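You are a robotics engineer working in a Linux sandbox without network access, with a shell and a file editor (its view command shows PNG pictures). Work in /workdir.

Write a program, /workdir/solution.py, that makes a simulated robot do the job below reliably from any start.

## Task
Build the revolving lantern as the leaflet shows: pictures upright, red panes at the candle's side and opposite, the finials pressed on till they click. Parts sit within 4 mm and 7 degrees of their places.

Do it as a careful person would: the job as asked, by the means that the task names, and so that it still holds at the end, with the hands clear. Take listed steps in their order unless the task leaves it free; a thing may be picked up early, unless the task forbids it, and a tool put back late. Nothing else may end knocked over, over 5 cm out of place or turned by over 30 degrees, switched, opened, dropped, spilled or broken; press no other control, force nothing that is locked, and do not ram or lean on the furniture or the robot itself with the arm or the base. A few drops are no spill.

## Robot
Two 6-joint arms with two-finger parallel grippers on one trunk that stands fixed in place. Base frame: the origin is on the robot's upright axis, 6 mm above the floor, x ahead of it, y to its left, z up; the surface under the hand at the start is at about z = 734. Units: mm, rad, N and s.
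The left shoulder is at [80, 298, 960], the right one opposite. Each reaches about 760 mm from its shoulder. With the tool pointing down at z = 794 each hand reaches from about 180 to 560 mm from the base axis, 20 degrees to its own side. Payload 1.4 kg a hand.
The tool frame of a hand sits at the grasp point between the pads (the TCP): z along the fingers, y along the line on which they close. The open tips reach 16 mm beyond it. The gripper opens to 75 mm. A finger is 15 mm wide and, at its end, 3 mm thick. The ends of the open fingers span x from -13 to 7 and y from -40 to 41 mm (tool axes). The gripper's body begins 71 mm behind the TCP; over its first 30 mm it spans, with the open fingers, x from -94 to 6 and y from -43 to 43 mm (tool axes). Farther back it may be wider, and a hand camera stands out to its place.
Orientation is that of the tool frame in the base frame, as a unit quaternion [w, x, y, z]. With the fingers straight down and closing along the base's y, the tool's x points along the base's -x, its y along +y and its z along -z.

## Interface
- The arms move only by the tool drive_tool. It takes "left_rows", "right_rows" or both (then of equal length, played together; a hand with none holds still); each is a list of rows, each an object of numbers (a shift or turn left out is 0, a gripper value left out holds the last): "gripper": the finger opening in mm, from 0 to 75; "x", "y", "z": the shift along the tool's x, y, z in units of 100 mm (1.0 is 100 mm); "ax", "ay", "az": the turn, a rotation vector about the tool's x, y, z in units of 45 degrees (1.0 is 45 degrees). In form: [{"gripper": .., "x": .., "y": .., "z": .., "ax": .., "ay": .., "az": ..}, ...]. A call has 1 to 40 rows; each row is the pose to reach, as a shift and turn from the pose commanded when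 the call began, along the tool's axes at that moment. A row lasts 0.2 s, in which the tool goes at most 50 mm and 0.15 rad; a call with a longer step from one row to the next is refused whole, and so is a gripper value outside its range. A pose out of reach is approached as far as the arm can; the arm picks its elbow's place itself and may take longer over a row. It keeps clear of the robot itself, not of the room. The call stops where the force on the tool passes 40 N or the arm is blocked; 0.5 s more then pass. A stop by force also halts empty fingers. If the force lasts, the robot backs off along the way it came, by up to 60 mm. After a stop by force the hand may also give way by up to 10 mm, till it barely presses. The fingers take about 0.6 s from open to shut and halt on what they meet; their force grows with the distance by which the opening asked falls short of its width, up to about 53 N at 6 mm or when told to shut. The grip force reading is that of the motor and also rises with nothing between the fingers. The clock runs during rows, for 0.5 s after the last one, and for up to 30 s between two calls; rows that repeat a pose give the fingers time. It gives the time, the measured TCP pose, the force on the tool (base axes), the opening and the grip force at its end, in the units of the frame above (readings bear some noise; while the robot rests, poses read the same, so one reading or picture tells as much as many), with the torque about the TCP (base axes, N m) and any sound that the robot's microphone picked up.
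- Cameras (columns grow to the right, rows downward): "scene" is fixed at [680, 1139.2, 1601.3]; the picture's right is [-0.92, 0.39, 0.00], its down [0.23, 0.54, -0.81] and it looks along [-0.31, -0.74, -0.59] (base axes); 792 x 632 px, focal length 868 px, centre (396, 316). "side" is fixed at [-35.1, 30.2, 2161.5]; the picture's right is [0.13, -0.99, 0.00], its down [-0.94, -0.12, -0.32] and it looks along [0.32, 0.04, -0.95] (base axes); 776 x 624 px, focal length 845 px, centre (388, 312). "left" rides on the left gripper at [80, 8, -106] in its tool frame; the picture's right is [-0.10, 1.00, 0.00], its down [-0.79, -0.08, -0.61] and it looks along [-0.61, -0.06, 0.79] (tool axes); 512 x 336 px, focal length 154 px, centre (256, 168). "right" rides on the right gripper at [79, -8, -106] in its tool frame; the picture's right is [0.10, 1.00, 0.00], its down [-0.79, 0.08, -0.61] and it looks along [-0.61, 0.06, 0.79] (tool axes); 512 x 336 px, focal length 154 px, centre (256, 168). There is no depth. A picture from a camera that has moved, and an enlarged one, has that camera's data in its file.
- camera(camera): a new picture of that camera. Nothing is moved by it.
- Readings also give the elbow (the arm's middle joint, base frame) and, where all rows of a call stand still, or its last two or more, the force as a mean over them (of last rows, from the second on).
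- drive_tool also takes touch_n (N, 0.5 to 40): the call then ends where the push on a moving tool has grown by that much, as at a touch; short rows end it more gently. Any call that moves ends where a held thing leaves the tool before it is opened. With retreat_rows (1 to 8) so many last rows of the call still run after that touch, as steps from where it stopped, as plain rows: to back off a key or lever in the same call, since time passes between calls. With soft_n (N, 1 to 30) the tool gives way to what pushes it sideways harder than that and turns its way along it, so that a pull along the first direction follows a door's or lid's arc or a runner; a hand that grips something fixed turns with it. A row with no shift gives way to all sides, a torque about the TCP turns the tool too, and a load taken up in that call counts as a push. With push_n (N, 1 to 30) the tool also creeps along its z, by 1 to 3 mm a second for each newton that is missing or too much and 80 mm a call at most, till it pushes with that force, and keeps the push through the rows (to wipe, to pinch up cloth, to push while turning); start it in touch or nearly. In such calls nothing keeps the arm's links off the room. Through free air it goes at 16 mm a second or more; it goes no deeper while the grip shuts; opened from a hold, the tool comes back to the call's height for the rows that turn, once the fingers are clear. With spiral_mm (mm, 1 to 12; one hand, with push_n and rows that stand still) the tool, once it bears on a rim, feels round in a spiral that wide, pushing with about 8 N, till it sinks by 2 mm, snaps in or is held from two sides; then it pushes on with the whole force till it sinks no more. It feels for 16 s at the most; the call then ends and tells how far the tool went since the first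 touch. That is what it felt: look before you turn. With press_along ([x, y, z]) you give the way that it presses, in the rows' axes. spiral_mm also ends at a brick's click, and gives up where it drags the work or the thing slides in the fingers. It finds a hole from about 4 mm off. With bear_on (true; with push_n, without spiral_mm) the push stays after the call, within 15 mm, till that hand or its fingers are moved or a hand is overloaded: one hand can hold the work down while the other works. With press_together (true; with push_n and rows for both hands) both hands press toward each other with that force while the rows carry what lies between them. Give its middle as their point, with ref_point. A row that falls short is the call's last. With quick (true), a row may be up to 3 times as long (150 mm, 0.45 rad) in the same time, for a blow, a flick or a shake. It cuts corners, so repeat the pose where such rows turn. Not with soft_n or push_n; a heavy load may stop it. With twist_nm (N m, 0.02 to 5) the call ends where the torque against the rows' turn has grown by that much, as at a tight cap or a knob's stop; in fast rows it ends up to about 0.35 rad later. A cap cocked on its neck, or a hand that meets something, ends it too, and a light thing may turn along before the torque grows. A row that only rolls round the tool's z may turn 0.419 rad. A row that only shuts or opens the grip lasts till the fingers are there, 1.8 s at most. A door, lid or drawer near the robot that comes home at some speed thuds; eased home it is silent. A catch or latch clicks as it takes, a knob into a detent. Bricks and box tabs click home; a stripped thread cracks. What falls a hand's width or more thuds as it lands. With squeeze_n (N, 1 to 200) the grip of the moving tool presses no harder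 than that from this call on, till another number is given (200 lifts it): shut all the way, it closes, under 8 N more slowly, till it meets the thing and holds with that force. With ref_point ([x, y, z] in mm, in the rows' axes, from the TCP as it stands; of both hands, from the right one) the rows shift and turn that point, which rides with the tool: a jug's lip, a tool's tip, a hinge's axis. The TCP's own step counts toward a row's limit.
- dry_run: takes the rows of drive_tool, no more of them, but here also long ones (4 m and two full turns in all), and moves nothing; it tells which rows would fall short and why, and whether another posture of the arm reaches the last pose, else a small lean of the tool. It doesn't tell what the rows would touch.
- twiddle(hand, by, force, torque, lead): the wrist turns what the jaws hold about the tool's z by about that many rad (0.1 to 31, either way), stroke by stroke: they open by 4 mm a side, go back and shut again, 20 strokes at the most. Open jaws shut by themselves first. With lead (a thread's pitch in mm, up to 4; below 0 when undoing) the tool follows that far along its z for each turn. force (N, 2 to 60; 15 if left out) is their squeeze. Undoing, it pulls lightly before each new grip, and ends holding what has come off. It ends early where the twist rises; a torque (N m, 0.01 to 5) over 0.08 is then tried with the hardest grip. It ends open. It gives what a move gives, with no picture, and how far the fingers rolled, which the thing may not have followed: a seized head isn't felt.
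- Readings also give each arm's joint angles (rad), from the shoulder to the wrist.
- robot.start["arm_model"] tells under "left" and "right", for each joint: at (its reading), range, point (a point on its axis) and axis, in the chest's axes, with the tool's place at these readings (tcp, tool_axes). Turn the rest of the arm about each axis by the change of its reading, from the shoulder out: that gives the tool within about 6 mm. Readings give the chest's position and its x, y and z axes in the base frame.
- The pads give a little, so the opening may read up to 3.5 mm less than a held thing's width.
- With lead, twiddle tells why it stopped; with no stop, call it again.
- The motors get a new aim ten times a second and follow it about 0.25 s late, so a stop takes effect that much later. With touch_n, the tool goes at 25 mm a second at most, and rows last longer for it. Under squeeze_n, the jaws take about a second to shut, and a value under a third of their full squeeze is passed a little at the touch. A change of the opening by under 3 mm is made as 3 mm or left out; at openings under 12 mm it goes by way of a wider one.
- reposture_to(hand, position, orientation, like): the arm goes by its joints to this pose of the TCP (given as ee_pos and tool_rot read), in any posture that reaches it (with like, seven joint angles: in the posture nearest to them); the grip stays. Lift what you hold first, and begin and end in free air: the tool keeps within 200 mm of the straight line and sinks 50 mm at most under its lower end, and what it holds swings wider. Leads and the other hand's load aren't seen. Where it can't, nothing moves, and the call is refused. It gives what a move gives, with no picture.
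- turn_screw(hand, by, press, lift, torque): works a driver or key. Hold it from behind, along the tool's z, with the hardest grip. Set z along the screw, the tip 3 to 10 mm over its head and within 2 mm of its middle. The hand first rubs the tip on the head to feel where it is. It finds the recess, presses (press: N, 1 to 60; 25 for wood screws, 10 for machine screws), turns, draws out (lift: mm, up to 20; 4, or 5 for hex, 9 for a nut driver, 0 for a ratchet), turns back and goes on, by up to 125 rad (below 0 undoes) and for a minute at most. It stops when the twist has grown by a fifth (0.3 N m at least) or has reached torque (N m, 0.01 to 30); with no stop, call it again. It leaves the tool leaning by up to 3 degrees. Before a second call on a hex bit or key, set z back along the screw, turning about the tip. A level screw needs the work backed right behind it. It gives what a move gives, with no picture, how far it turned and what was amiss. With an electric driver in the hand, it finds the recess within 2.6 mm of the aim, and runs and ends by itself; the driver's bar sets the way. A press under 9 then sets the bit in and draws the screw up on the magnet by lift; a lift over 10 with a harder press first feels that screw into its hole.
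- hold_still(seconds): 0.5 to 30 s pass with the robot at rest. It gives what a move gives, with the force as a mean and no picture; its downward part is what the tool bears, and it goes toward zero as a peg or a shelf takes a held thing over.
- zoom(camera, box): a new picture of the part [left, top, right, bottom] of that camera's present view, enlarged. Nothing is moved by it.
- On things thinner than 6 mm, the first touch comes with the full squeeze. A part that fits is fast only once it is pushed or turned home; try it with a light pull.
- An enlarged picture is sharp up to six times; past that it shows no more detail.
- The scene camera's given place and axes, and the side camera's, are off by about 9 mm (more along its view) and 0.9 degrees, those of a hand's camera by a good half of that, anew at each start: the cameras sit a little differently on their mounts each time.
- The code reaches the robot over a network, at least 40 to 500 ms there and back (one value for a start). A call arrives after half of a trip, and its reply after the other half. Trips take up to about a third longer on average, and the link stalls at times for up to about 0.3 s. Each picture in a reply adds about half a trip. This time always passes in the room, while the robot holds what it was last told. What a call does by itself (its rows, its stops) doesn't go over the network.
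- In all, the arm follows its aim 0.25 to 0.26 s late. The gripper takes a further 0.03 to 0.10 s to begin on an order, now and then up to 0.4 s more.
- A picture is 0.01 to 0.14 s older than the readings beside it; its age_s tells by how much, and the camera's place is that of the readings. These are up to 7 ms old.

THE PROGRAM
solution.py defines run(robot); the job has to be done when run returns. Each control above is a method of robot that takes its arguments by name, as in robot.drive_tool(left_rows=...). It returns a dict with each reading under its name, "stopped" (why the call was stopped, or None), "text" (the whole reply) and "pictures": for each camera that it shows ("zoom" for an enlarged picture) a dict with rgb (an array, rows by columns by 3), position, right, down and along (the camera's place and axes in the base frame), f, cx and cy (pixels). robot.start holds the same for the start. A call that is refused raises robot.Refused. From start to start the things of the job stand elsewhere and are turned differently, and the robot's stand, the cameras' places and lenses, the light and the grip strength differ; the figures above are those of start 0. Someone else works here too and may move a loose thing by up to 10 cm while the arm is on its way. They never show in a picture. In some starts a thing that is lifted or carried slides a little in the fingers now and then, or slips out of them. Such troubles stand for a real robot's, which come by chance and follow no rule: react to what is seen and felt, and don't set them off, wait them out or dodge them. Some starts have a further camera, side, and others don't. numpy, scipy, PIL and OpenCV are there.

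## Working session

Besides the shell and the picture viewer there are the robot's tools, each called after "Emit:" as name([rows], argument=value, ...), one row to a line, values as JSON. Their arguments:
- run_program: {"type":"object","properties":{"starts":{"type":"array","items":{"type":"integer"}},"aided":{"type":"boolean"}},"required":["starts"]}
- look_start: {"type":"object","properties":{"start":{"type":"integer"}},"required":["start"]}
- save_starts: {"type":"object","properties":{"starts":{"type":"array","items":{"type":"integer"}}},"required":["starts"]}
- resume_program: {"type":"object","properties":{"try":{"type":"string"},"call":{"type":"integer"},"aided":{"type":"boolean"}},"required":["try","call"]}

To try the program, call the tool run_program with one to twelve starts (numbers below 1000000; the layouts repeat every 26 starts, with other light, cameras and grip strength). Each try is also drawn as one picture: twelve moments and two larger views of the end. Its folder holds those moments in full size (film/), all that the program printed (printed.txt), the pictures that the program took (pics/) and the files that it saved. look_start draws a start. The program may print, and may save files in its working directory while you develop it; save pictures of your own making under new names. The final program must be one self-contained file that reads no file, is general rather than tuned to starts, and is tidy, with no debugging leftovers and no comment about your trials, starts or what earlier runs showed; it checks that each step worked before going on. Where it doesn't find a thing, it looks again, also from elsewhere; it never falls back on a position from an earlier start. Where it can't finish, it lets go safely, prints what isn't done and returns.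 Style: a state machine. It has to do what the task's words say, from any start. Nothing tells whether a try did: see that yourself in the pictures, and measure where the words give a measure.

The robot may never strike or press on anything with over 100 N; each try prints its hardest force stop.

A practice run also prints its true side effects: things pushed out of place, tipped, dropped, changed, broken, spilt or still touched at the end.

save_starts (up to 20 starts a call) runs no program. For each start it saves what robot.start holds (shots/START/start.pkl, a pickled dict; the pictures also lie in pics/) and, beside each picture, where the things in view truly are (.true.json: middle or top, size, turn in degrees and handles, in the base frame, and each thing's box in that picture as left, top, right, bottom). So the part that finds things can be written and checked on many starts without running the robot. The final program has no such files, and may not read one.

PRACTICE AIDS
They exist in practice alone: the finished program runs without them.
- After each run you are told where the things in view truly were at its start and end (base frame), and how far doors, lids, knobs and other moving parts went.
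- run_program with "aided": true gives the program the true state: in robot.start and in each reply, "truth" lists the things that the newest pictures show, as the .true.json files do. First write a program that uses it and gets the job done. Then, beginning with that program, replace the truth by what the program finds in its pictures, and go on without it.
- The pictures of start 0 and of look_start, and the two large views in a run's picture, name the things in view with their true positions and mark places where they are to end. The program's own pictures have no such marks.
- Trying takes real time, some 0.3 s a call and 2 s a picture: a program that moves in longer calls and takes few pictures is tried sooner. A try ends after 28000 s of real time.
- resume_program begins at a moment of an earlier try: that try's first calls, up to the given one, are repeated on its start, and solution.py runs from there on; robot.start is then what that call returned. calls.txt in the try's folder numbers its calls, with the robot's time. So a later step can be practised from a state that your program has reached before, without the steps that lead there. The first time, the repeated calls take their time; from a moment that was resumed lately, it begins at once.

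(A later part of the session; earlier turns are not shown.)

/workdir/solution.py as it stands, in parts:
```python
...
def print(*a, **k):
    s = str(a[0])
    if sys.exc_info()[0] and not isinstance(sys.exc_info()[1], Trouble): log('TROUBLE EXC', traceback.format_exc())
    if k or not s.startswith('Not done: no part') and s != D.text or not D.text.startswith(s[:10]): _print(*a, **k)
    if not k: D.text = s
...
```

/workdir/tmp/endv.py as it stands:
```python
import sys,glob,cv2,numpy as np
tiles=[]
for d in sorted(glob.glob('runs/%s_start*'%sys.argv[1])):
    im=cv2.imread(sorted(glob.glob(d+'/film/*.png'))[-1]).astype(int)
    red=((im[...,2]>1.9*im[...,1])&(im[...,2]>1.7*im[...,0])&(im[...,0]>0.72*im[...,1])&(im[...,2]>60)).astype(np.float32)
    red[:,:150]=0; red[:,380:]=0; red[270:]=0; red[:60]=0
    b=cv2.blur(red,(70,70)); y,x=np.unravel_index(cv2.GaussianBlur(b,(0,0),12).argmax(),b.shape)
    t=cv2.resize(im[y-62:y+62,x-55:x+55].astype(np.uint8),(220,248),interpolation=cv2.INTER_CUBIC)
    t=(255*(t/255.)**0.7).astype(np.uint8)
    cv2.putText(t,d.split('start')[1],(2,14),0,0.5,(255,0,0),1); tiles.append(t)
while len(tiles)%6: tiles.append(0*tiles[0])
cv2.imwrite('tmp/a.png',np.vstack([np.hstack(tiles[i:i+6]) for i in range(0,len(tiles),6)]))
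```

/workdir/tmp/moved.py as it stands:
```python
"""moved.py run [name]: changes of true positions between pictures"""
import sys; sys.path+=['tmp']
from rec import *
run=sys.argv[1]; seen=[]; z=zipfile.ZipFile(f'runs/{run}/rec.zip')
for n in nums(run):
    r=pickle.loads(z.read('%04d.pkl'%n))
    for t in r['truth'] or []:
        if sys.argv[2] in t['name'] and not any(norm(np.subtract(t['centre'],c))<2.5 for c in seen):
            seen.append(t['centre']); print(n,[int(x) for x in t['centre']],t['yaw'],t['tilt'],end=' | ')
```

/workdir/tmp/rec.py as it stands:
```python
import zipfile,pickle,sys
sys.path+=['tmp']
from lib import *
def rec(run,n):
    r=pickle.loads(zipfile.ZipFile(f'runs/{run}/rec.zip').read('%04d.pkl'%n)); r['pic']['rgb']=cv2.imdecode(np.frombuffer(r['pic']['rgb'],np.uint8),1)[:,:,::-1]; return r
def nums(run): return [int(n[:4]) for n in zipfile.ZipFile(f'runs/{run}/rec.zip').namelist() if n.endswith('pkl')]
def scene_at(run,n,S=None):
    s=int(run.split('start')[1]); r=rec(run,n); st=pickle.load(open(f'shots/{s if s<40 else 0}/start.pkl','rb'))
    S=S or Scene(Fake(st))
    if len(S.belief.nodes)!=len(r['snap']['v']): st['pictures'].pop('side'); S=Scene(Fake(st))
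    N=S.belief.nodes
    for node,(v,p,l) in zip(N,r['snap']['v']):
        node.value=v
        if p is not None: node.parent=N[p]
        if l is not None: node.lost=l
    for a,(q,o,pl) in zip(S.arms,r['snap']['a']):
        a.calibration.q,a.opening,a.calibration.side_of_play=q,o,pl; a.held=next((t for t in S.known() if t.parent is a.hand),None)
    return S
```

View /workdir/tmp/a.png

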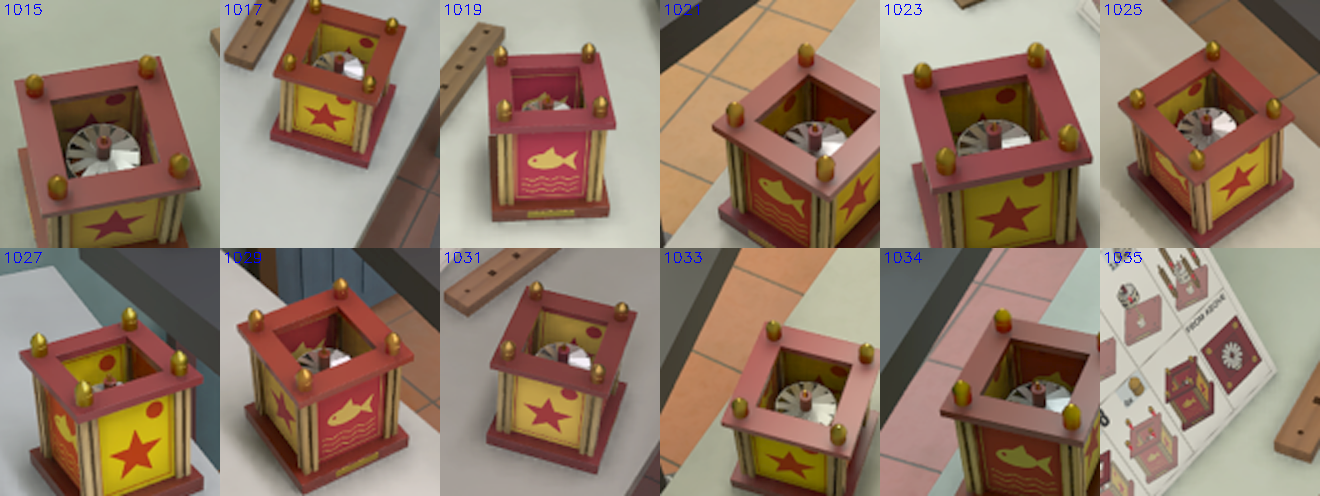

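```bash
cd /workdir && cat tmp/g.sh tmp/tr.sh; bash tmp/g.sh 033_start1029 76 104 | cut -c1-170; echo; bash tmp/g.sh 033_start1029 276 300 | cut -c1-170
```

```text
#!/bin/bash
# g.sh run from to : grasps, inserts and troubles
awk -v a=$2 -v b=$3 '$1>=a && $1<=b' runs/$1/log.txt | grep "GRASP\|INSERT\|TROUBLE\|heard\|SEEK${4:+\\|$4}" | sed 's/ \+/ /g; s/ open .*//; s/ q \[.*//; s/; the commanded.*//' | cut -c1-120
#!/bin/bash
# tr.sh run pattern before after [nth]
f=runs/$1/log.txt; n=$(grep -n "$2" $f | sed -n "${5:-1}p" | cut -d: -f1); sed -n "$((n>$3?n-$3:1)),$((n+$4))p" $f | sed 's/ \+/ /g; s/ open .*//; s/look [0-9]* //' | cut -c1-170
83 TROUBLE stopped in row 5 (left hand): the held thing left the tool
97 GRASP base left [438. 68. 756.6] lean 10 cost 0.3
101 TROUBLE the base is not where it was
103 GRASP base left [501.1 82.1 756.7] lean 10 cost 0.5

280 GRASP post right [ 628.9 -143.8 836.5] lean 47 cost 0.7
283 TROUBLE the fingers don't get to the post
288 GRASP post right [ 625.5 -146.6 836.8] lean 40 cost 0.6
```

```bash
cd /workdir && bash tmp/g.sh 033_start1023 150 200 | cut -c1-170
```

```text
150 TROUBLE no vane wheel can be brought to the spindle
159 TROUBLE no vane wheel can be brought to the spindle
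169 GRASP vane wheel right [ 657.7 -100.9 772.9] lean 54 cost 13.1
174 TROUBLE the vane wheel is not where it was
187 GRASP vane wheel right [ 637.1 -154. 772.9] lean 36 cost 3.6
198 INSERT vane wheel the spindle [358.1 91. 808.6] lean 36
```

```bash
cd /workdir && bash tmp/tr.sh 033_start1029 "TROUBLE stopped" 16 24; echo ....; bash tmp/tr.sh 033_start1029 "TROUBLE the fingers" 8 12
```

```text
68 line [0.0 -0.0 0.0|0 0 -0] F [ 0.5 -0.3 -1.7]
69 r fini:90/2/3.1
69 seen [1.4 2.0 -0.0|0 0 -15]
69 == CLEAR_SITE t=133 cpu=41
69 == PLACE_BASE t=133 cpu=41
71 GRASP base left [470.6 100.5 756.7] lean 10 cost 0.2
72 glide l 2 [452. 158. 808.] off 9
73 identify left base:99/2/1.3* [470.5 99.5 756.9]
74 stroke [-1.1 -0.3 16.1|1 3 3] F [-0.2 -0.9 0.9]
75 stroke [-0.1 0.5 3.5|6 0 4] F [-0.7 -0.9 0.1]
76 stroke [-0.7 -0.4 0.1|-0 3 -1] F [-0.9 0.3 0.7]
77 grip 0 F [ 0.5 -0.8 1.8]
78 line F [ 0.2 0. -5.7]
79 l base:97/1/1.6
79 == CARRY t=154 cpu=44
82 TEXT stopped in row 5 (left hand): the held thing left the tool; the commanded pose is now the measured one []
83 TROUBLE stopped in row 5 (left hand): the held thing left the tool; the commanded pose is now the measured one
83 == RECOVER t=158 cpu=44
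84 grip 0 F [ 0.2 -0.2 0.1]
84 == SEARCH t=159 cpu=44
85 glide l 2 [ 129. 568. 1059.] off 3
86 glide r 1 [ 127. -569. 1064.] off 21
90 identify side base:91/0/4.5* [440.1 68.4 753.9]
90 == INSPECT t=170 cpu=49
90 == EXAMINE t=170 cpu=49
91 glide l 1 [436. 66. 933.] off 5
93 identify left base:100/2/5.0* [438. 68.1 757.3]
94 glide l 1 [386. -94. 823.] off 5
95 l base:97/1/1.0
95 == CLEAR_SITE t=186 cpu=52
95 == PLACE_BASE t=186 cpu=52
97 GRASP base left [438. 68. 756.6] lean 10 cost 0.3
98 glide l 1 [420. 122. 806.] off 5
99 identify left !base:20/1/3.1 [438. 68. 756.6]
101 identify left base:98/10/5.8* [501.1 82.1 756.7]
101 TROUBLE the base is not where it was
101 == RECOVER t=190 cpu=55
101 == SEARCH t=190 cpu=55
101 == INSPECT t=190 cpu=55
101 == CLEAR_SITE t=190 cpu=55
101 == PLACE_BASE t=190 cpu=55
....
277 l base:65/0/1.0* post:58/1/0.5
277 r base:85/2/0.5* post:91/2/1.1
277 seen [0.4 -0.1 1.2|-4 3 -8]
277 == FIT_POST t=446 cpu=84
280 GRASP post right [ 628.9 -143.8 836.5] lean 47 cost 0.7
281 glide r 2 [ 625. -145. 906.] off 22
282 r rack:90/0/4.4* post:85/0/0.3
283 stroke [-4.2 -1.4 15.4|-3 25 -0] F [2.3 0.3 0.5]
283 TROUBLE the fingers don't get to the post
283 == RECOVER t=458 cpu=86
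284 == SEARCH t=461 cpu=86
284 == INSPECT t=461 cpu=86
285 glide l 1 [412. 116. 949.] off 8
286 == FIT_POST t=464 cpu=86
288 GRASP post right [ 625.5 -146.6 836.8] lean 40 cost 0.6
289 glide r 1 [ 623. -149. 907.] off 30
290 r rack:88/0/0.3 post:93/1/0.8
291 stroke [-4.6 -1.2 16.5|-1 23 -3] F [-0.2 -0.7 0.5]
292 stroke [-1.3 0.3 -1.0|-4 6 0] F [0.4 0.8 0.9]
293 stroke [-0.7 1.4 -2.1|1 7 4] F [ 0. -0.3 0.5]
294 stroke [-0.7 1.4 -1.9|2 -2 3] F [ 0.2 -0.6 1.2]
```

```bash
cd /workdir && for r in 019_start9 023_start61; do grep -h "wheel" runs/$r/log.txt | grep "GRASP\|TROUBLE\|INSERT" | cut -c1-120; done; bash tmp/tr.sh 033_start1023 "TROUBLE the vane" 10 22; python3 tmp/moved.py 2>&1 | tail -1; cat tmp/q1.py
```

```text
205 TROUBLE no vane wheel can be brought to the spindle
212 TROUBLE no vane wheel can be brought to the spindle
217 TROUBLE no vane wheel can be brought to the spindle
224 GRASP vane wheel right [656.6 -99.4 773.4] lean 54 cost 12.0
239 INSERT vane wheel a free spot [520.  136.  740.8] lean 52 q [0.78 1.06 0.84 0.39 0.2  0.13]
248 GRASP vane wheel left [520.3 139.  774. ] lean 30 cost 0.9
261 INSERT vane wheel the spindle [337.6  11.  809.2] lean 30 q [-0.74  0.25  1.35  1.1   0.36  0.79]
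196 TROUBLE no vane wheel can be brought to the spindle
206 TROUBLE no vane wheel can be brought to the spindle
214 TROUBLE no vane wheel can be brought to the spindle
224 GRASP vane wheel right [654.2 -98.8 769.4] lean 54 cost 13.5
231 GRASP vane wheel right [650.5 -98.5 770. ] lean 48 cost 10.6
242 INSERT vane wheel a free spot [520.  124.  737.2] lean 47 q [0.76 1.08 0.75 0.55 0.18 0.14]
251 GRASP vane wheel left [521.6 126.6 770.2] lean 30 cost 0.8
264 INSERT vane wheel the spindle [348.2 109.6 805.4] lean 30 q [-0.69  0.02  1.64  0.99 -0.34 -0.58]
160 glide l 1 [ 136. 566. 1061.] off 12
165 identify side whee:82/2/8.1 [ 657.6 -100.8 772.9]
165 == INSPECT t=269 cpu=63
166 glide l 1 [407. 200. 892.] off 7
167 == FIT_WHEEL t=276 cpu=64
169 GRASP vane wheel right [ 657.7 -100.9 772.9] lean 54 cost 13.1
170 glide r 1 [ 660. -105. 846.] off 9
171 r !whee:20/24/46.6*
173 identify right !whee:19/10/16.9 [ 657.7 -100.9 772.9]
174 identify right !whee:13/5/12.7 [ 657.7 -100.9 772.9]
174 TROUBLE the vane wheel is not where it was
174 == RECOVER t=285 cpu=66
175 == SEARCH t=287 cpu=66
176 glide l 1 [ 134. 565. 1057.] off 9
177 glide r 1 [ 112. -591. 1069.] off 7
182 identify side whee:83/3/9.5 [ 637.1 -154. 773. ]
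182 == INSPECT t=298 cpu=67
183 glide l 1 [303. 185. 942.] off 5
184 == FIT_WHEEL t=304 cpu=68
187 GRASP vane wheel right [ 637.1 -154. 772.9] lean 36 cost 3.6
188 glide r 1 [ 639. -155. 852.] off 6
189 r whee:83/3/2.7
190 stroke [-1.1 1.0 25.3|2 7 -0] F [0.3 0. 0.9]
191 stroke [-0.4 0.9 3.9|1 1 2] F [0.4 0.1 1.7]
192 stroke [-0.6 0.6 -1.6|-1 1 4] F [-0.3 -0.3 0.9]
193 grip 0 F [-1.1 -0.6 0.5]
194 line F [ 4.9 1.1 -0.4]
195 r whee:77/1/1.4*
195 == CARRY t=323 cpu=69
196 glide l 1 [ 164. 86. 1018.] off 9
198 glide r 2 [361. 86. 965.] off 3
198 INSERT vane wheel the spindle [358.1 91. 808.6] lean 36 q [ 0.8 0.61 0.91 1.2 -0.42 -0.68]
200 l base:89/1/0.2 whee:74/6/1.1*
IndexError: list index out of range
exec(open('tmp/ck.py').read())
np.set_printoptions(linewidth=200,suppress=True,precision=1)
job=ck(sys.argv[1],int(sys.argv[2])); S=job.scene; P=job.planner; t=S.spindle; t.lost=False
print(t.world(), S.table_z(), S.post_rack.middle(), S.leaflet.world()[:3,3])
how=handling(t); arm=S.arms[1]; P.daring=1
q,c=P.strain(arm,t.world()@how.entries,how.lift); u=np.flatnonzero(np.isfinite(c)); print(len(c),len(u))
G=np.array(P.clearances(arm,q[:,u],how.width+how.gap,gripped=[t])).min(1)
sol=[x.name for x in S.things if x.solid]
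names=['b:table']+['b:'+n for n in sol]+['self','f:table']+['f:'+n for n in sol if n!='spindle']+['trunk']
for k in np.argsort(-G.min(0))[:12]:
    T=t.world()@how.grips[u[k]]; print(how.grips[u[k]][:3,3], T[:3,2], 'cost %.1f'%c[u[k]], [(names[i],round(G[i,k],1)) for i in np.argsort(G[:,k])[:3]])
```

```bash
cd /workdir && bash tmp/tr.sh 033_start1033 "TROUBLE the left arm fell" 8 22 | cut -c1-200; echo ....; bash tmp/tr.sh 033_start1034 "TROUBLE a pose" 8 16
```

```text
615 line F [ 1. 1.3 -0.8]
618 l base:93/1/0.2 fini:89/2/1.4
618 r base:87/0/0.3 fini:83/4/1.5
618 seen 
618 == FIT_FINIAL t=1163 cpu=114
620 GRASP finial left [ 225.7 -248.8 752.9] lean 40 cost 3.0
621 glide r 1 [ 112. -598. 1066.] off 16
622 TEXT None ["left hand out of reach, approached as far as the arm can: row 27 (row 27: the arm would meet the robot's body; short by 4.0 mm and 0.017 rad)"]
623 TROUBLE the left arm fell short of a pose
623 == RECOVER t=1181 cpu=116
623 == SEARCH t=1181 cpu=116
623 == INSPECT t=1181 cpu=116
624 glide l 2 [258. 33. 989.] off 8
625 == FIT_FINIAL t=1188 cpu=117
627 GRASP finial left [ 225.7 -248.8 753. ] lean 40 cost 3.0
628 glide l 2 [ 230. -242. 805.] off 2
629 identify left fini:90/8/7.5* [ 227.9 -245.7 752.9]
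630 stroke [-1.4 0.7 25.5|1 8 5] F [-0.6 0.4 0.5]
631 stroke [-4.9 -2.3 -0.1|-1 16 -2] F [-0.4 4.4 2.4]
632 stroke [0.6 -1.1 -0.0|-1 2 -3] F [-1.7 2.8 1.5]
633 grip 0 F [-0.4 0.5 0.9]
634 line F [-0.2 0. -1.7]
635 l fini:93/1/1.0
635 == CARRY t=1211 cpu=120
636 glide r 1 [ 417. -29. 1055.] off 9
637 TROUBLE the left arm has no free way
638 glide r 1 [ 111. -599. 1065.] off 19
639 glide l 2 [288. 53. 950.] off 8
640 glide r 1 [ 415. -28. 1058.] off 11
640 INSERT finial peg 3 [291.8 54.3 898.6] lean -48 q [-1.31 0.16 1.88 1.05 -0.82 1.55]
642 r base:93/0/0.3 fini:91/1/1.6
....
387 line [0.0 -0.0 0.0|-0 0 -0] F [-0.6 0.7 -1.6]
390 r base:84/1/0.4 pane:95/1/1.0
390 l base:82/3/0.9 pane:100/0/0.2
390 seen [0.2 1.0 -0.3|-1 -1 2]
390 == FIT_PANE t=616 cpu=122
393 GRASP pane left [618.9 415.1 801.9] lean 50 cost 4.9
394 glide l 2 [617. 415. 902.] off 9
395 l rack:93/1/7.0* pane:91/0/0.2
395 TROUBLE a pose is out of the left arm's reach
395 == RECOVER t=624 cpu=123
395 == SEARCH t=624 cpu=123
395 == INSPECT t=624 cpu=123
396 glide l 1 [295. 65. 984.] off 6
397 == FIT_PANE t=630 cpu=124
397 == PULL_RACK t=630 cpu=124
400 GRASP pane rack left [643.9 414.1 748.5] lean 56 skew -0.12 cost 11.5
401 glide l 1 [617. 374. 884.] off 18
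402 l rack:78/5/7.2
403 stroke [-2.0 1.5 19.9|-0 13 5] F [-1.3 0.6 0.2]
404 stroke [-1.2 -0.2 2.0|-1 -2 -1] F [-4.2 0.8 1.1]
405 stroke [-0.4 -0.8 0.5|0 3 -2] F [-0.4 -0.2 1.5]
406 grip 27 F [-2.5 0.5 0.2]
407 grip 24 F [-1.2 0.2 0.5]
408 grip 20 F [ 0.6 -0.2 0.4]
409 grip 17 F [0.2 0.1 0.4]
```

```bash
cd /workdir && cat tmp/slip2.py; for r in 013 018 019 020 021 023 032 033; do python3 tmp/slip2.py $r; done | cut -c1-170; cat tmp/patch_drop.py
```

```text
import re,glob,sys
tot=0;runs=0
for f in sorted(glob.glob('runs/0[1-9]*_start*/log.txt')):
    if f[5:8]<sys.argv[1]: continue
    held=None;k=0;runs+=1
    for l in open(f):
        m=re.match(r'(\d+) GRASP (.*?) (left|right)',l)
        if m: name,side=m[2],m[3][0]; held=None; continue
        m=re.match(r'(\d+)\s+(grip \d+|line|stroke|press|glide \w).* open ([\d.]+)',l)
        if not m: continue
        o=float(m[3])
        if m[2]=='grip 0' and held is None:
            if o>1: held=o; steps=[]; k+=1; tot+=1
            elif name!='HOOK': print(f[5:-8],m[1],name,'MISS no',k+1)
        elif m[2].startswith('grip') and m[2]!='grip 0': held=None
        elif held and (not m[2].startswith('glide') or m[2][-1]==side):
            steps.append(m[2][:5])
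            if o<.5*held: print(f[5:-8],m[1],name,'no',k,steps[-4:],len(steps)); held=None
print(tot,'grasps',runs,'runs')
013_start2 68 finial MISS no 2
013_start9 50 finial no 1 ['grip '] 1
018_start1 538 top frame no 19 ['grip '] 1
018_start16 68 base MISS no 1
018_start16 80 base MISS no 1
018_start16 92 base MISS no 1
018_start16 104 base MISS no 1
018_start16 116 base MISS no 1
018_start16 128 base MISS no 1
018_start16 140 base MISS no 1
018_start7 151 spindle no 5 ['line', 'grip '] 2
018_start7 186 spindle no 6 ['grip '] 1
019_start25 130 base no 3 ['grip '] 1
019_start3 120 finial no 4 ['line', 'grip '] 2
020_start22 82 base no 2 ['line', 'grip '] 2
020_start23 79 base no 2 ['grip '] 1
021_start14 686 finial MISS no 22
021_start24 351 top frame no 11 ['grip '] 1
021_start24 525 top frame no 18 ['grip '] 1
021_start33 108 finial no 3 ['line', 'glide', 'grip '] 3
021_start33 128 base no 4 ['line', 'grip '] 2
027_start101 108 candle no 3 ['line', 'grip '] 2
027_start101 127 candle MISS no 4
027_start78 221 vane wheel no 7 ['line', 'glide', 'grip '] 3
027_start78 245 post no 8 ['line', 'grip '] 2
027_start82 141 vane wheel no 4 ['grip '] 1
027_start82 203 post no 6 ['line', 'grip '] 2
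027_start82 236 post no 7 ['line', 'grip '] 2
027_start86 181 spindle no 6 ['line', 'glide', 'grip '] 3
027_start88 223 post no 7 ['line', 'grip '] 2
027_start90 108 candle no 3 ['line', 'grip '] 2
027_start90 127 candle MISS no 4
027_start90 146 candle MISS no 4
027_start90 163 candle MISS no 4
027_start90 195 candle MISS no 4
027_start92 144 candle no 4 ['line', 'glide', 'strok', 'grip '] 4
027_start92 159 spindle no 5 ['grip '] 1
027_start94 83 candle no 2 ['grip '] 1
027_start94 140 spindle no 4 ['line', 'grip '] 2
027_start94 193 vane wheel no 6 ['line', 'grip '] 2
027_start99 103 candle no 3 ['grip '] 1
027_start99 122 candle MISS no 4
027_start99 160 candle MISS no 4
028_start92 169 candle MISS no 1
029_start92 159 candle MISS no 1
030_start92 159 spindle MISS no 1
030_start92 419 post no 5 ['line', 'grip '] 2
031_start104 67 candle no 1 ['line', 'grip '] 2
031_start104 99 finial no 2 ['line', 'grip '] 2
031_start106 184 finial no 1 ['line', 'grip '] 2
031_start106 308 candle no 6 ['line', 'glide', 'grip '] 3
031_start109 191 vane wheel no 6 ['line', 'glide', 'grip '] 3
031_start111 150 base no 3 ['grip '] 1
031_start111 283 spindle no 6 ['line', 'grip '] 2
031_start113 65 finial no 1 ['line', 'grip '] 2
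031_start113 110 base no 3 ['line', 'grip '] 2
031_start113 187 spindle no 6 ['line', 'glide', 'grip '] 3
031_start115 68 vane wheel no 1 ['line', 'grip '] 2
031_start115 325 candle no 6 ['line', 'glide', 'grip '] 3
031_start118 102 base no 3 ['line', 'grip '] 2
031_start118 238 post no 8 ['grip '] 1
031_start121 175 post no 5 ['line', 'grip '] 2
031_start124 257 post no 8 ['line', 'grip '] 2
031_start127 85 finial no 1 ['line', 'grip '] 2
031_start127 113 base no 2 ['line', 'grip '] 2
032_start1020 767 finial no 26 ['grip '] 1
032_start1026 83 base no 2 ['line', 'grip '] 2
032_start1032 513 finial no 17 ['line'] 1
032_start1032 518 finial MISS no 18
033_start1029 84 base no 2 ['line', 'grip '] 2
2068 grasps 117 runs
018_start1 538 top frame no 19 ['grip '] 1
018_start16 68 base MISS no 1
018_start16 80 base MISS no 1
018_start16 92 base MISS no 1
018_start16 104 base MISS no 1
018_start16 116 base MISS no 1
018_start16 128 base MISS no 1
018_start16 140 base MISS no 1
018_start7 151 spindle no 5 ['line', 'grip '] 2
018_start7 186 spindle no 6 ['grip '] 1
019_start25 130 base no 3 ['grip '] 1
019_start3 120 finial no 4 ['line', 'grip '] 2
020_start22 82 base no 2 ['line', 'grip '] 2
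020_start23 79 base no 2 ['grip '] 1
021_start14 686 finial MISS no 22
021_start24 351 top frame no 11 ['grip '] 1
021_start24 525 top frame no 18 ['grip '] 1
021_start33 108 finial no 3 ['line', 'glide', 'grip '] 3
021_start33 128 base no 4 ['line', 'grip '] 2
027_start101 108 candle no 3 ['line', 'grip '] 2
027_start101 127 candle MISS no 4
027_start78 221 vane wheel no 7 ['line', 'glide', 'grip '] 3
027_start78 245 post no 8 ['line', 'grip '] 2
027_start82 141 vane wheel no 4 ['grip '] 1
027_start82 203 post no 6 ['line', 'grip '] 2
027_start82 236 post no 7 ['line', 'grip '] 2
027_start86 181 spindle no 6 ['line', 'glide', 'grip '] 3
027_start88 223 post no 7 ['line', 'grip '] 2
027_start90 108 candle no 3 ['line', 'grip '] 2
027_start90 127 candle MISS no 4
027_start90 146 candle MISS no 4
027_start90 163 candle MISS no 4
027_start90 195 candle MISS no 4
027_start92 144 candle no 4 ['line', 'glide', 'strok', 'grip '] 4
027_start92 159 spindle no 5 ['grip '] 1
027_start94 83 candle no 2 ['grip '] 1
027_start94 140 spindle no 4 ['line', 'grip '] 2
027_start94 193 vane wheel no 6 ['line', 'grip '] 2
027_start99 103 candle no 3 ['grip '] 1
027_start99 122 candle MISS no 4
027_start99 160 candle MISS no 4
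028_start92 169 candle MISS no 1
029_start92 159 candle MISS no 1
030_start92 159 spindle MISS no 1
030_start92 419 post no 5 ['line', 'grip '] 2
031_start104 67 candle no 1 ['line', 'grip '] 2
031_start104 99 finial no 2 ['line', 'grip '] 2
031_start106 184 finial no 1 ['line', 'grip '] 2
031_start106 308 candle no 6 ['line', 'glide', 'grip '] 3
031_start109 191 vane wheel no 6 ['line', 'glide', 'grip '] 3
031_start111 150 base no 3 ['grip '] 1
031_start111 283 spindle no 6 ['line', 'grip '] 2
031_start113 65 finial no 1 ['line', 'grip '] 2
031_start113 110 base no 3 ['line', 'grip '] 2
031_start113 187 spindle no 6 ['line', 'glide', 'grip '] 3
031_start115 68 vane wheel no 1 ['line', 'grip '] 2
031_start115 325 candle no 6 ['line', 'glide', 'grip '] 3
031_start118 102 base no 3 ['line', 'grip '] 2
031_start118 238 post no 8 ['grip '] 1
031_start121 175 post no 5 ['line', 'grip '] 2
031_start124 257 post no 8 ['line', 'grip '] 2
031_start127 85 finial no 1 ['line', 'grip '] 2
031_start127 113 base no 2 ['line', 'grip '] 2
032_start1020 767 finial no 26 ['grip '] 1
032_start1026 83 base no 2 ['line', 'grip '] 2
032_start1032 513 finial no 17 ['line'] 1
032_start1032 518 finial MISS no 18
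033_start1029 84 base no 2 ['line', 'grip '] 2
2007 grasps 101 runs
019_start25 130 base no 3 ['grip '] 1
019_start3 120 finial no 4 ['line', 'grip '] 2
020_start22 82 base no 2 ['line', 'grip '] 2
020_start23 79 base no 2 ['grip '] 1
021_start14 686 finial MISS no 22
021_start24 351 top frame no 11 ['grip '] 1
021_start24 525 top frame no 18 ['grip '] 1
021_start33 108 finial no 3 ['line', 'glide', 'grip '] 3
021_start33 128 base no 4 ['line', 'grip '] 2
027_start101 108 candle no 3 ['line', 'grip '] 2
027_start101 127 candle MISS no 4
027_start78 221 vane wheel no 7 ['line', 'glide', 'grip '] 3
027_start78 245 post no 8 ['line', 'grip '] 2
027_start82 141 vane wheel no 4 ['grip '] 1
027_start82 203 post no 6 ['line', 'grip '] 2
027_start82 236 post no 7 ['line', 'grip '] 2
027_start86 181 spindle no 6 ['line', 'glide', 'grip '] 3
027_start88 223 post no 7 ['line', 'grip '] 2
027_start90 108 candle no 3 ['line', 'grip '] 2
027_start90 127 candle MISS no 4
027_start90 146 candle MISS no 4
027_start90 163 candle MISS no 4
027_start90 195 candle MISS no 4
027_start92 144 candle no 4 ['line', 'glide', 'strok', 'grip '] 4
027_start92 159 spindle no 5 ['grip '] 1
027_start94 83 candle no 2 ['grip '] 1
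027_start94 140 spindle no 4 ['line', 'grip '] 2
027_start94 193 vane wheel no 6 ['line', 'grip '] 2
027_start99 103 candle no 3 ['grip '] 1
027_start99 122 candle MISS no 4
027_start99 160 candle MISS no 4
028_start92 169 candle MISS no 1
029_start92 159 candle MISS no 1
030_start92 159 spindle MISS no 1
030_start92 419 post no 5 ['line', 'grip '] 2
031_start104 67 candle no 1 ['line', 'grip '] 2
031_start104 99 finial no 2 ['line', 'grip '] 2
031_start106 184 finial no 1 ['line', 'grip '] 2
031_start106 308 candle no 6 ['line', 'glide', 'grip '] 3
031_start109 191 vane wheel no 6 ['line', 'glide', 'grip '] 3
031_start111 150 base no 3 ['grip '] 1
031_start111 283 spindle no 6 ['line', 'grip '] 2
031_start113 65 finial no 1 ['line', 'grip '] 2
031_start113 110 base no 3 ['line', 'grip '] 2
031_start113 187 spindle no 6 ['line', 'glide', 'grip '] 3
031_start115 68 vane wheel no 1 ['line', 'grip '] 2
031_start115 325 candle no 6 ['line', 'glide', 'grip '] 3
031_start118 102 base no 3 ['line', 'grip '] 2
031_start118 238 post no 8 ['grip '] 1
031_start121 175 post no 5 ['line', 'grip '] 2
031_start124 257 post no 8 ['line', 'grip '] 2
031_start127 85 finial no 1 ['line', 'grip '] 2
031_start127 113 base no 2 ['line', 'grip '] 2
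032_start1020 767 finial no 26 ['grip '] 1
032_start1026 83 base no 2 ['line', 'grip '] 2
032_start1032 513 finial no 17 ['line'] 1
032_start1032 518 finial MISS no 18
033_start1029 84 base no 2 ['line', 'grip '] 2
1878 grasps 93 runs
020_start22 82 base no 2 ['line', 'grip '] 2
020_start23 79 base no 2 ['grip '] 1
021_start14 686 finial MISS no 22
021_start24 351 top frame no 11 ['grip '] 1
021_start24 525 top frame no 18 ['grip '] 1
021_start33 108 finial no 3 ['line', 'glide', 'grip '] 3
021_start33 128 base no 4 ['line', 'grip '] 2
027_start101 108 candle no 3 ['line', 'grip '] 2
027_start101 127 candle MISS no 4
027_start78 221 vane wheel no 7 ['line', 'glide', 'grip '] 3
027_start78 245 post no 8 ['line', 'grip '] 2
027_start82 141 vane wheel no 4 ['grip '] 1
027_start82 203 post no 6 ['line', 'grip '] 2
027_start82 236 post no 7 ['line', 'grip '] 2
027_start86 181 spindle no 6 ['line', 'glide', 'grip '] 3
027_start88 223 post no 7 ['line', 'grip '] 2
027_start90 108 candle no 3 ['line', 'grip '] 2
027_start90 127 candle MISS no 4
027_start90 146 candle MISS no 4
027_start90 163 candle MISS no 4
027_start90 195 candle MISS no 4
027_start92 144 candle no 4 ['line', 'glide', 'strok', 'grip '] 4
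027_start92 159 spindle no 5 ['grip '] 1
027_start94 83 candle no 2 ['grip '] 1
027_start94 140 spindle no 4 ['line', 'grip '] 2
027_start94 193 vane wheel no 6 ['line', 'grip '] 2
027_start99 103 candle no 3 ['grip '] 1
027_start99 122 candle MISS no 4
027_start99 160 candle MISS no 4
028_start92 169 candle MISS no 1
029_start92 159 candle MISS no 1
030_start92 159 spindle MISS no 1
030_start92 419 post no 5 ['line', 'grip '] 2
031_start104 67 candle no 1 ['line', 'grip '] 2
031_start104 99 finial no 2 ['line', 'grip '] 2
031_start106 184 finial no 1 ['line', 'grip '] 2
031_start106 308 candle no 6 ['line', 'glide', 'grip '] 3
031_start109 191 vane wheel no 6 ['line', 'glide', 'grip '] 3
031_start111 150 base no 3 ['grip '] 1
031_start111 283 spindle no 6 ['line', 'grip '] 2
031_start113 65 finial no 1 ['line', 'grip '] 2
031_start113 110 base no 3 ['line', 'grip '] 2
031_start113 187 spindle no 6 ['line', 'glide', 'grip '] 3
031_start115 68 vane wheel no 1 ['line', 'grip '] 2
031_start115 325 candle no 6 ['line', 'glide', 'grip '] 3
031_start118 102 base no 3 ['line', 'grip '] 2
031_start118 238 post no 8 ['grip '] 1
031_start121 175 post no 5 ['line', 'grip '] 2
031_start124 257 post no 8 ['line', 'grip '] 2
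031_start127 85 finial no 1 ['line', 'grip '] 2
031_start127 113 base no 2 ['line', 'grip '] 2
032_start1020 767 finial no 26 ['grip '] 1
032_start1026 83 base no 2 ['line', 'grip '] 2
032_start1032 513 finial no 17 ['line'] 1
032_start1032 518 finial MISS no 18
033_start1029 84 base no 2 ['line', 'grip '] 2
1664 grasps 85 runs
021_start14 686 finial MISS no 22
021_start24 351 top frame no 11 ['grip '] 1
021_start24 525 top frame no 18 ['grip '] 1
021_start33 108 finial no 3 ['line', 'glide', 'grip '] 3
021_start33 128 base no 4 ['line', 'grip '] 2
027_start101 108 candle no 3 ['line', 'grip '] 2
027_start101 127 candle MISS no 4
027_start78 221 vane wheel no 7 ['line', 'glide', 'grip '] 3
027_start78 245 post no 8 ['line', 'grip '] 2
027_start82 141 vane wheel no 4 ['grip '] 1
027_start82 203 post no 6 ['line', 'grip '] 2
027_start82 236 post no 7 ['line', 'grip '] 2
027_start86 181 spindle no 6 ['line', 'glide', 'grip '] 3
027_start88 223 post no 7 ['line', 'grip '] 2
027_start90 108 candle no 3 ['line', 'grip '] 2
027_start90 127 candle MISS no 4
027_start90 146 candle MISS no 4
027_start90 163 candle MISS no 4
027_start90 195 candle MISS no 4
027_start92 144 candle no 4 ['line', 'glide', 'strok', 'grip '] 4
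027_start92 159 spindle no 5 ['grip '] 1
027_start94 83 candle no 2 ['grip '] 1
027_start94 140 spindle no 4 ['line', 'grip '] 2
027_start94 193 vane wheel no 6 ['line', 'grip '] 2
027_start99 103 candle no 3 ['grip '] 1
027_start99 122 candle MISS no 4
027_start99 160 candle MISS no 4
028_start92 169 candle MISS no 1
029_start92 159 candle MISS no 1
030_start92 159 spindle MISS no 1
030_start92 419 post no 5 ['line', 'grip '] 2
031_start104 67 candle no 1 ['line', 'grip '] 2
031_start104 99 finial no 2 ['line', 'grip '] 2
031_start106 184 finial no 1 ['line', 'grip '] 2
031_start106 308 candle no 6 ['line', 'glide', 'grip '] 3
031_start109 191 vane wheel no 6 ['line', 'glide', 'grip '] 3
031_start111 150 base no 3 ['grip '] 1
031_start111 283 spindle no 6 ['line', 'grip '] 2
031_start113 65 finial no 1 ['line', 'grip '] 2
031_start113 110 base no 3 ['line', 'grip '] 2
031_start113 187 spindle no 6 ['line', 'glide', 'grip '] 3
031_start115 68 vane wheel no 1 ['line', 'grip '] 2
031_start115 325 candle no 6 ['line', 'glide', 'grip '] 3
031_start118 102 base no 3 ['line', 'grip '] 2
031_start118 238 post no 8 ['grip '] 1
031_start121 175 post no 5 ['line', 'grip '] 2
031_start124 257 post no 8 ['line', 'grip '] 2
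031_start127 85 finial no 1 ['line', 'grip '] 2
031_start127 113 base no 2 ['line', 'grip '] 2
032_start1020 767 finial no 26 ['grip '] 1
032_start1026 83 base no 2 ['line', 'grip '] 2
032_start1032 513 finial no 17 ['line'] 1
032_start1032 518 finial MISS no 18
033_start1029 84 base no 2 ['line', 'grip '] 2
1477 grasps 75 runs
027_start101 108 candle no 3 ['line', 'grip '] 2
027_start101 127 candle MISS no 4
027_start78 221 vane wheel no 7 ['line', 'glide', 'grip '] 3
027_start78 245 post no 8 ['line', 'grip '] 2
027_start82 141 vane wheel no 4 ['grip '] 1
027_start82 203 post no 6 ['line', 'grip '] 2
027_start82 236 post no 7 ['line', 'grip '] 2
027_start86 181 spindle no 6 ['line', 'glide', 'grip '] 3
027_start88 223 post no 7 ['line', 'grip '] 2
027_start90 108 candle no 3 ['line', 'grip '] 2
027_start90 127 candle MISS no 4
027_start90 146 candle MISS no 4
027_start90 163 candle MISS no 4
027_start90 195 candle MISS no 4
027_start92 144 candle no 4 ['line', 'glide', 'strok', 'grip '] 4
027_start92 159 spindle no 5 ['grip '] 1
027_start94 83 candle no 2 ['grip '] 1
027_start94 140 spindle no 4 ['line', 'grip '] 2
027_start94 193 vane wheel no 6 ['line', 'grip '] 2
027_start99 103 candle no 3 ['grip '] 1
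027_start99 122 candle MISS no 4
027_start99 160 candle MISS no 4
028_start92 169 candle MISS no 1
029_start92 159 candle MISS no 1
030_start92 159 spindle MISS no 1
030_start92 419 post no 5 ['line', 'grip '] 2
031_start104 67 candle no 1 ['line', 'grip '] 2
031_start104 99 finial no 2 ['line', 'grip '] 2
031_start106 184 finial no 1 ['line', 'grip '] 2
031_start106 308 candle no 6 ['line', 'glide', 'grip '] 3
031_start109 191 vane wheel no 6 ['line', 'glide', 'grip '] 3
031_start111 150 base no 3 ['grip '] 1
031_start111 283 spindle no 6 ['line', 'grip '] 2
031_start113 65 finial no 1 ['line', 'grip '] 2
031_start113 110 base no 3 ['line', 'grip '] 2
031_start113 187 spindle no 6 ['line', 'glide', 'grip '] 3
031_start115 68 vane wheel no 1 ['line', 'grip '] 2
031_start115 325 candle no 6 ['line', 'glide', 'grip '] 3
031_start118 102 base no 3 ['line', 'grip '] 2
031_start118 238 post no 8 ['grip '] 1
031_start121 175 post no 5 ['line', 'grip '] 2
031_start124 257 post no 8 ['line', 'grip '] 2
031_start127 85 finial no 1 ['line', 'grip '] 2
031_start127 113 base no 2 ['line', 'grip '] 2
032_start1020 767 finial no 26 ['grip '] 1
032_start1026 83 base no 2 ['line', 'grip '] 2
032_start1032 513 finial no 17 ['line'] 1
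032_start1032 518 finial MISS no 18
033_start1029 84 base no 2 ['line', 'grip '] 2
1165 grasps 62 runs
032_start1020 767 finial no 26 ['grip '] 1
032_start1026 83 base no 2 ['line', 'grip '] 2
032_start1032 513 finial no 17 ['line'] 1
032_start1032 518 finial MISS no 18
033_start1029 84 base no 2 ['line', 'grip '] 2
590 grasps 24 runs
033_start1029 84 base no 2 ['line', 'grip '] 2
313 grasps 12 runs
rng=np.random.default_rng(int(abs(job.robot.start['left_ee_pos'][0])*10)+SEED)
todo=dict(DROPS); st=dict(left=None)
old_send, old_grasp = Arm.send, Worker.grasp
def grasp(W, plan):
    old_grasp(W, plan); n=plan.thing.name
    st['left']=None
    if todo.get(n,0)>rng.uniform() and job.state is State.PICK: st['left']=int(rng.integers(3,26))
    if n in todo: todo[n]-=1
def send(arm, aims, opening=None):
    if arm.held and st['left'] is not None and opening is None:
        if st['left']<len(aims):
            k=st['left']; st['left']=None; part=arm.linkage.tool(np.array(aims))[:k+2]
            rows=[dict(zip(("x","y","z","ax","ay","az"),map(float,s))) for s in to_step(inv(arm.commanded)@part)/spread(100,PI/4)]
            rows[k]['gripper']=float(arm.opening+9); r=arm.robot.drive_tool(**{arm.side+'_rows':rows}); arm.note(r); arm.anchor(r)
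            r=arm.robot.hold_still(seconds=1.5); job.scene.fixed[0].take(); t0=D.truth; job.scene.fixed[-1].take_of(np.array([arm.tool()[:3,3],[*arm.tool()[:2,3],740]]),130)
            log('DROP', arm.held.name, 'from', arm.held.corners()[:,2].min().round()-job.scene.table_z().round(), {(*t['centre'][:2],round(t['centre'][2]-job.scene.table_z()),t['tilt']) for t in t0+D.truth if t['name'].endswith(arm.held.name) and (t['tilt']>3 or arm.held.name not in ('post','pane'))})
            raise Trouble('forced drop')
        st['left']-=len(aims)
    old_send(arm, aims, opening)
Arm.send, Worker.grasp = send, grasp
```

```bash
cd /workdir && ./build.py final && cat > tmp/unused.py <<'E'
import ast,re,collections
s=open('solution.py').read(); t=ast.parse(s)
loads=collections.Counter()
defs=[]
for n in ast.walk(t):
    if isinstance(n,ast.Name) and isinstance(n.ctx,ast.Load): loads[n.id]+=1
    if isinstance(n,ast.Attribute) and isinstance(n.ctx,ast.Load): loads[n.attr]+=1
    if isinstance(n,(ast.FunctionDef,ast.ClassDef)): defs.append((n.name,n.lineno))
    if isinstance(n,ast.Name) and isinstance(n.ctx,ast.Store): defs.append((n.id,n.lineno))
    if isinstance(n,ast.Attribute) and isinstance(n.ctx,ast.Store): defs.append((n.attr,n.lineno))
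    if isinstance(n,(ast.Import,ast.ImportFrom)):
        for a in n.names: defs.append(((a.asname or a.name).split('.')[0],n.lineno))
print([(d,l) for d,l in defs if not loads[d] and not loads[d.upper()] and not d.startswith('_')])
for f in ast.walk(t):
    if isinstance(f,ast.FunctionDef):
        used={n.id for n in ast.walk(f) if isinstance(n,ast.Name) and isinstance(n.ctx,ast.Load)}
        st={n.id for n in ast.walk(f) if isinstance(n,ast.Name) and isinstance(n.ctx,ast.Store)}|{a.arg for a in f.args.args}
        u=[x for x in st-used if x not in('_','self')]
        if u: print(f.name,f.lineno,u)
print('longest',sorted((len(l),i+1) for i,l in enumerate(s.split('\n')))[-8:])
E
python3 tmp/unused.py; cat src/10_geometry.py src/20_belief.py
```

```text
2729 lines
[]
longest [(125, 2682), (126, 1012), (126, 1019), (127, 2455), (128, 794), (128, 1701), (128, 2614), (133, 1446)]
"""Builds the revolving lantern.

Units are mm, rad, N and s. Poses are 4x4 matrices; most helpers also take stacks of them.

One Kalman filter holds the arms' calibration, the cameras' mounts and the pose of every thing.
It is fed by fitting the edges of the parts' models to enlarged pictures. While one hand fits a
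part, the other hand's camera watches from the side. The job itself is the state machine in Job.
"""
import collections
import contextlib
import dataclasses
import enum
import functools
import itertools
import typing

import cv2
import numpy as np
from scipy.sparse.csgraph import dijkstra
from scipy.spatial import ConvexHull
from scipy.spatial.distance import cdist
from scipy.spatial.transform import Rotation

PI = np.pi
UP = np.array([0.0, 0.0, 1.0])


class Trouble(Exception):
    """A step did not work."""


class NoWay(Trouble):
    """An arm can't get to where it is wanted."""


# ---------------------------------------------------------------- geometry

def pose(rotation=None, place=(0, 0, 0)):
    rotation = np.eye(3) if rotation is None else rotation
    place = np.asarray(place, float)
    T = np.zeros(np.broadcast_shapes(rotation.shape[:-2], place.shape[:-1]) + (4, 4))
    T[..., :3, :3], T[..., :3, 3], T[..., 3, 3] = rotation, place, 1
    return T


def shift(x=0.0, y=0.0, z=0.0):
    return pose(None, np.stack(np.broadcast_arrays(x, y, z), -1))


def turn(axis, angle):
    """A turn about the axis 'x', 'y' or 'z'."""
    k = "xyz".index(axis)
    i, j = (k + 1) % 3, (k + 2) % 3
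    T = np.zeros(np.shape(angle) + (4, 4))
    T[..., k, k] = T[..., 3, 3] = 1
    T[..., i, i] = T[..., j, j] = np.cos(angle)
    T[..., j, i] = np.sin(angle)
    T[..., i, j] = -T[..., j, i]
    return T


def inv(T):
    R = np.swapaxes(T[..., :3, :3], -1, -2)
    return pose(R, -(R @ T[..., :3, 3:])[..., 0])


def apply(T, points):
    points = np.asarray(points, float)
    if points.ndim == 1:
        return T[..., :3, :3] @ points + T[..., :3, 3]
    return points @ np.swapaxes(T[..., :3, :3], -1, -2) + T[..., None, :3, 3]


def moved(T, balls):
    centres = apply(T, balls[:, :3])
    return np.concatenate([centres, np.broadcast_to(balls[:, 3:], centres.shape[:-1] + (1,))], -1)


def from_step(step):
    """The pose for a shift and a rotation vector."""
    step = np.array(step, float)
    return pose(Rotation.from_rotvec(step[..., 3:]).as_matrix(), step[..., :3])


def to_step(T):
    return np.concatenate([T[..., :3, 3], Rotation.from_matrix(T[..., :3, :3]).as_rotvec()], -1)


def adjoint(T):
    """Takes a small step in T's own axes to the same step in the axes that T is given in."""
    R, A = T[:3, :3], np.zeros((6, 6))
    A[:3, :3] = A[3:, 3:] = R
    A[:3, 3:] = np.cross(T[:3, 3], R.T).T
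    return A


def between(A, B, fractions):
    """Poses on the straight way from A to B."""
    return A @ from_step(np.multiply.outer(fractions, to_step(inv(A) @ B)))


def norm(v):
    return np.linalg.norm(v, axis=-1)


def unit(v):
    return v / (norm(v)[..., None] + 1e-12)


def wrap(angle, period=2 * PI):
    return (angle + period / 2) % period - period / 2


def yaw_of(T):
    return np.arctan2(-T[..., 0, 1], T[..., 1, 1])


def tilt_of(T):
    return np.arccos(np.clip(T[..., 2, 2], -1, 1))


def grid(*axes):
    """All combinations of the values, as one flat array for each axis."""
    return [a.ravel() for a in np.meshgrid(*axes, indexing="ij")]


def pointing(heading, lean):
    """The tool with level jaws, its fingers leaning from straight down toward the heading."""
    return turn("z", heading) @ turn("y", PI - np.asarray(lean))


# ---------------------------------------------------------------- what is believed

class Belief:
    """The joint covariance of the errors of all nodes."""

    def __init__(self):
        self.nodes = []
        self.cov = np.zeros((0, 0))

    def add(self, node, sigma):
        n = len(self.cov)
        self.nodes.append(node)
        self.cov = np.pad(self.cov, (0, len(sigma)))
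        self.cov[n:, n:] = np.diag(np.square(sigma))
        return slice(n, n + len(sigma))

    def save(self):
        return [node.value for node in self.nodes], self.cov.copy()

    def restore(self, saved, step=None):
        self.cov = saved[1].copy()
        for node, value in zip(self.nodes, saved[0]):
            node.value = value if step is None else node.stepped(value, step[node.index])


def spread(mm, rad):
    return np.r_[np.broadcast_to(mm, 3), np.broadcast_to(rad, 3)].astype(float)


class Node:
    """A frame whose pose on its parent is uncertain."""

    def __init__(self, belief, parent, value, sigma):
        self.belief, self.parent, self.value = belief, parent, value
        self.index = belief.add(self, sigma)

    @staticmethod
    def stepped(value, step):
        return value @ from_step(step)

    def world(self):
        return self.value if self.parent is None else self.parent.world() @ self.value

    def motion(self):
        """How each error in the belief moves this frame, as small steps in the base frame."""
        M = np.zeros((6, len(self.belief.cov))) if self.parent is None else self.parent.motion()
        M[:, self.index] = adjoint(self.world())
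        return M

    def put(self, parent, world, sigma, axes=None):
        """Forgets what was known and sets the frame on a parent."""
        self.parent, self.value = parent, inv(parent.world()) @ world
        self.belief.cov[self.index] = self.belief.cov[:, self.index] = 0
        self.doubt(sigma, axes)

    def doubt(self, sigma, axes=None):
        """Adds uncertainty, given in some frame; by default upright axes at the node."""
        world = self.world()
        A = adjoint(inv(world) @ (shift(*world[:3, 3]) if axes is None else axes)) * sigma
        self.belief.cov[self.index, self.index] += A @ A.T

    def fade(self, keep, sigma):
        """Lets a passing error about zero partly give way to a new one."""
        self.value = from_step(to_step(self.value) * keep)
        self.belief.cov[self.index] *= keep
        self.belief.cov[:, self.index] *= keep
        self.belief.cov[self.index, self.index] += np.diag(sigma ** 2) * (1 - keep ** 2)
```

```bash
cd /workdir && grep -h "DROP" runs/031_start106/log.txt runs/031_start115/log.txt | cut -c1-150; bash tmp/g.sh 032_start1030 150 330 | head -24; for r in 031_start106 031_start115 032_start1030; do python3 -c "
import zipfile,sys
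print('$r',sorted({n[2:] for n in zipfile.ZipFile('runs/$r/rec.zip').namelist() if n.startswith('ck')})[-34:])"; done
```

```text
183 DROP finial from 56.0 {(244.0, 17.0, 11, 86), (267.0, 6.0, 11, 86), (328.0, -93.0, 11, 88)}
307 DROP candle from 25.0 {(332.0, 30.0, 33, 43)}
67 DROP vane wheel from 108.0 {(454.0, 28.0, 53, 0)}
324 DROP candle from 35.0 {(330.0, -3.0, 26, 0)}
160 TROUBLE the vane wheel did not stay at the spindle
162 SEEK False ['!whee:22/3/4.9'] [350.1 59.3 838.1]
268 TROUBLE the spindle is not where it seemed to lie
031_start106 ['0195', '0204', '0207', '0214', '0225', '0228', '0235', '0245', '0247', '0254', '0263', '0269', '0274', '0278', '0285', '0297', '0300', '0307', '0411', '0518', '0607', '0610', '0632', '0640', '0741', '0749', '0856', '0955', '1056', '1064', '1126', '1136', '1234', '1307']
031_start115 ['0230', '0233', '0240', '0251', '0254', '0261', '0271', '0274', '0281', '0291', '0295', '0302', '0313', '0317', '0324', '0329', '0341', '0345', '0359', '0369', '0373', '0390', '0401', '0405', '0419', '0430', '0434', '0455', '0466', '0470', '0484', '0495', '0499', '0513']
032_start1030 ['0021', '0036', '0051', '0060', '0063', '0070', '0080', '0084', '0098', '0109', '0113', '0127', '0139', '0143', '0160', '0215', '0220', '0260', '0268', '0357', '0365', '0389', '0399', '0411', '0422', '0433', '0444', '0455', '0466', '0477', '0488']
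```

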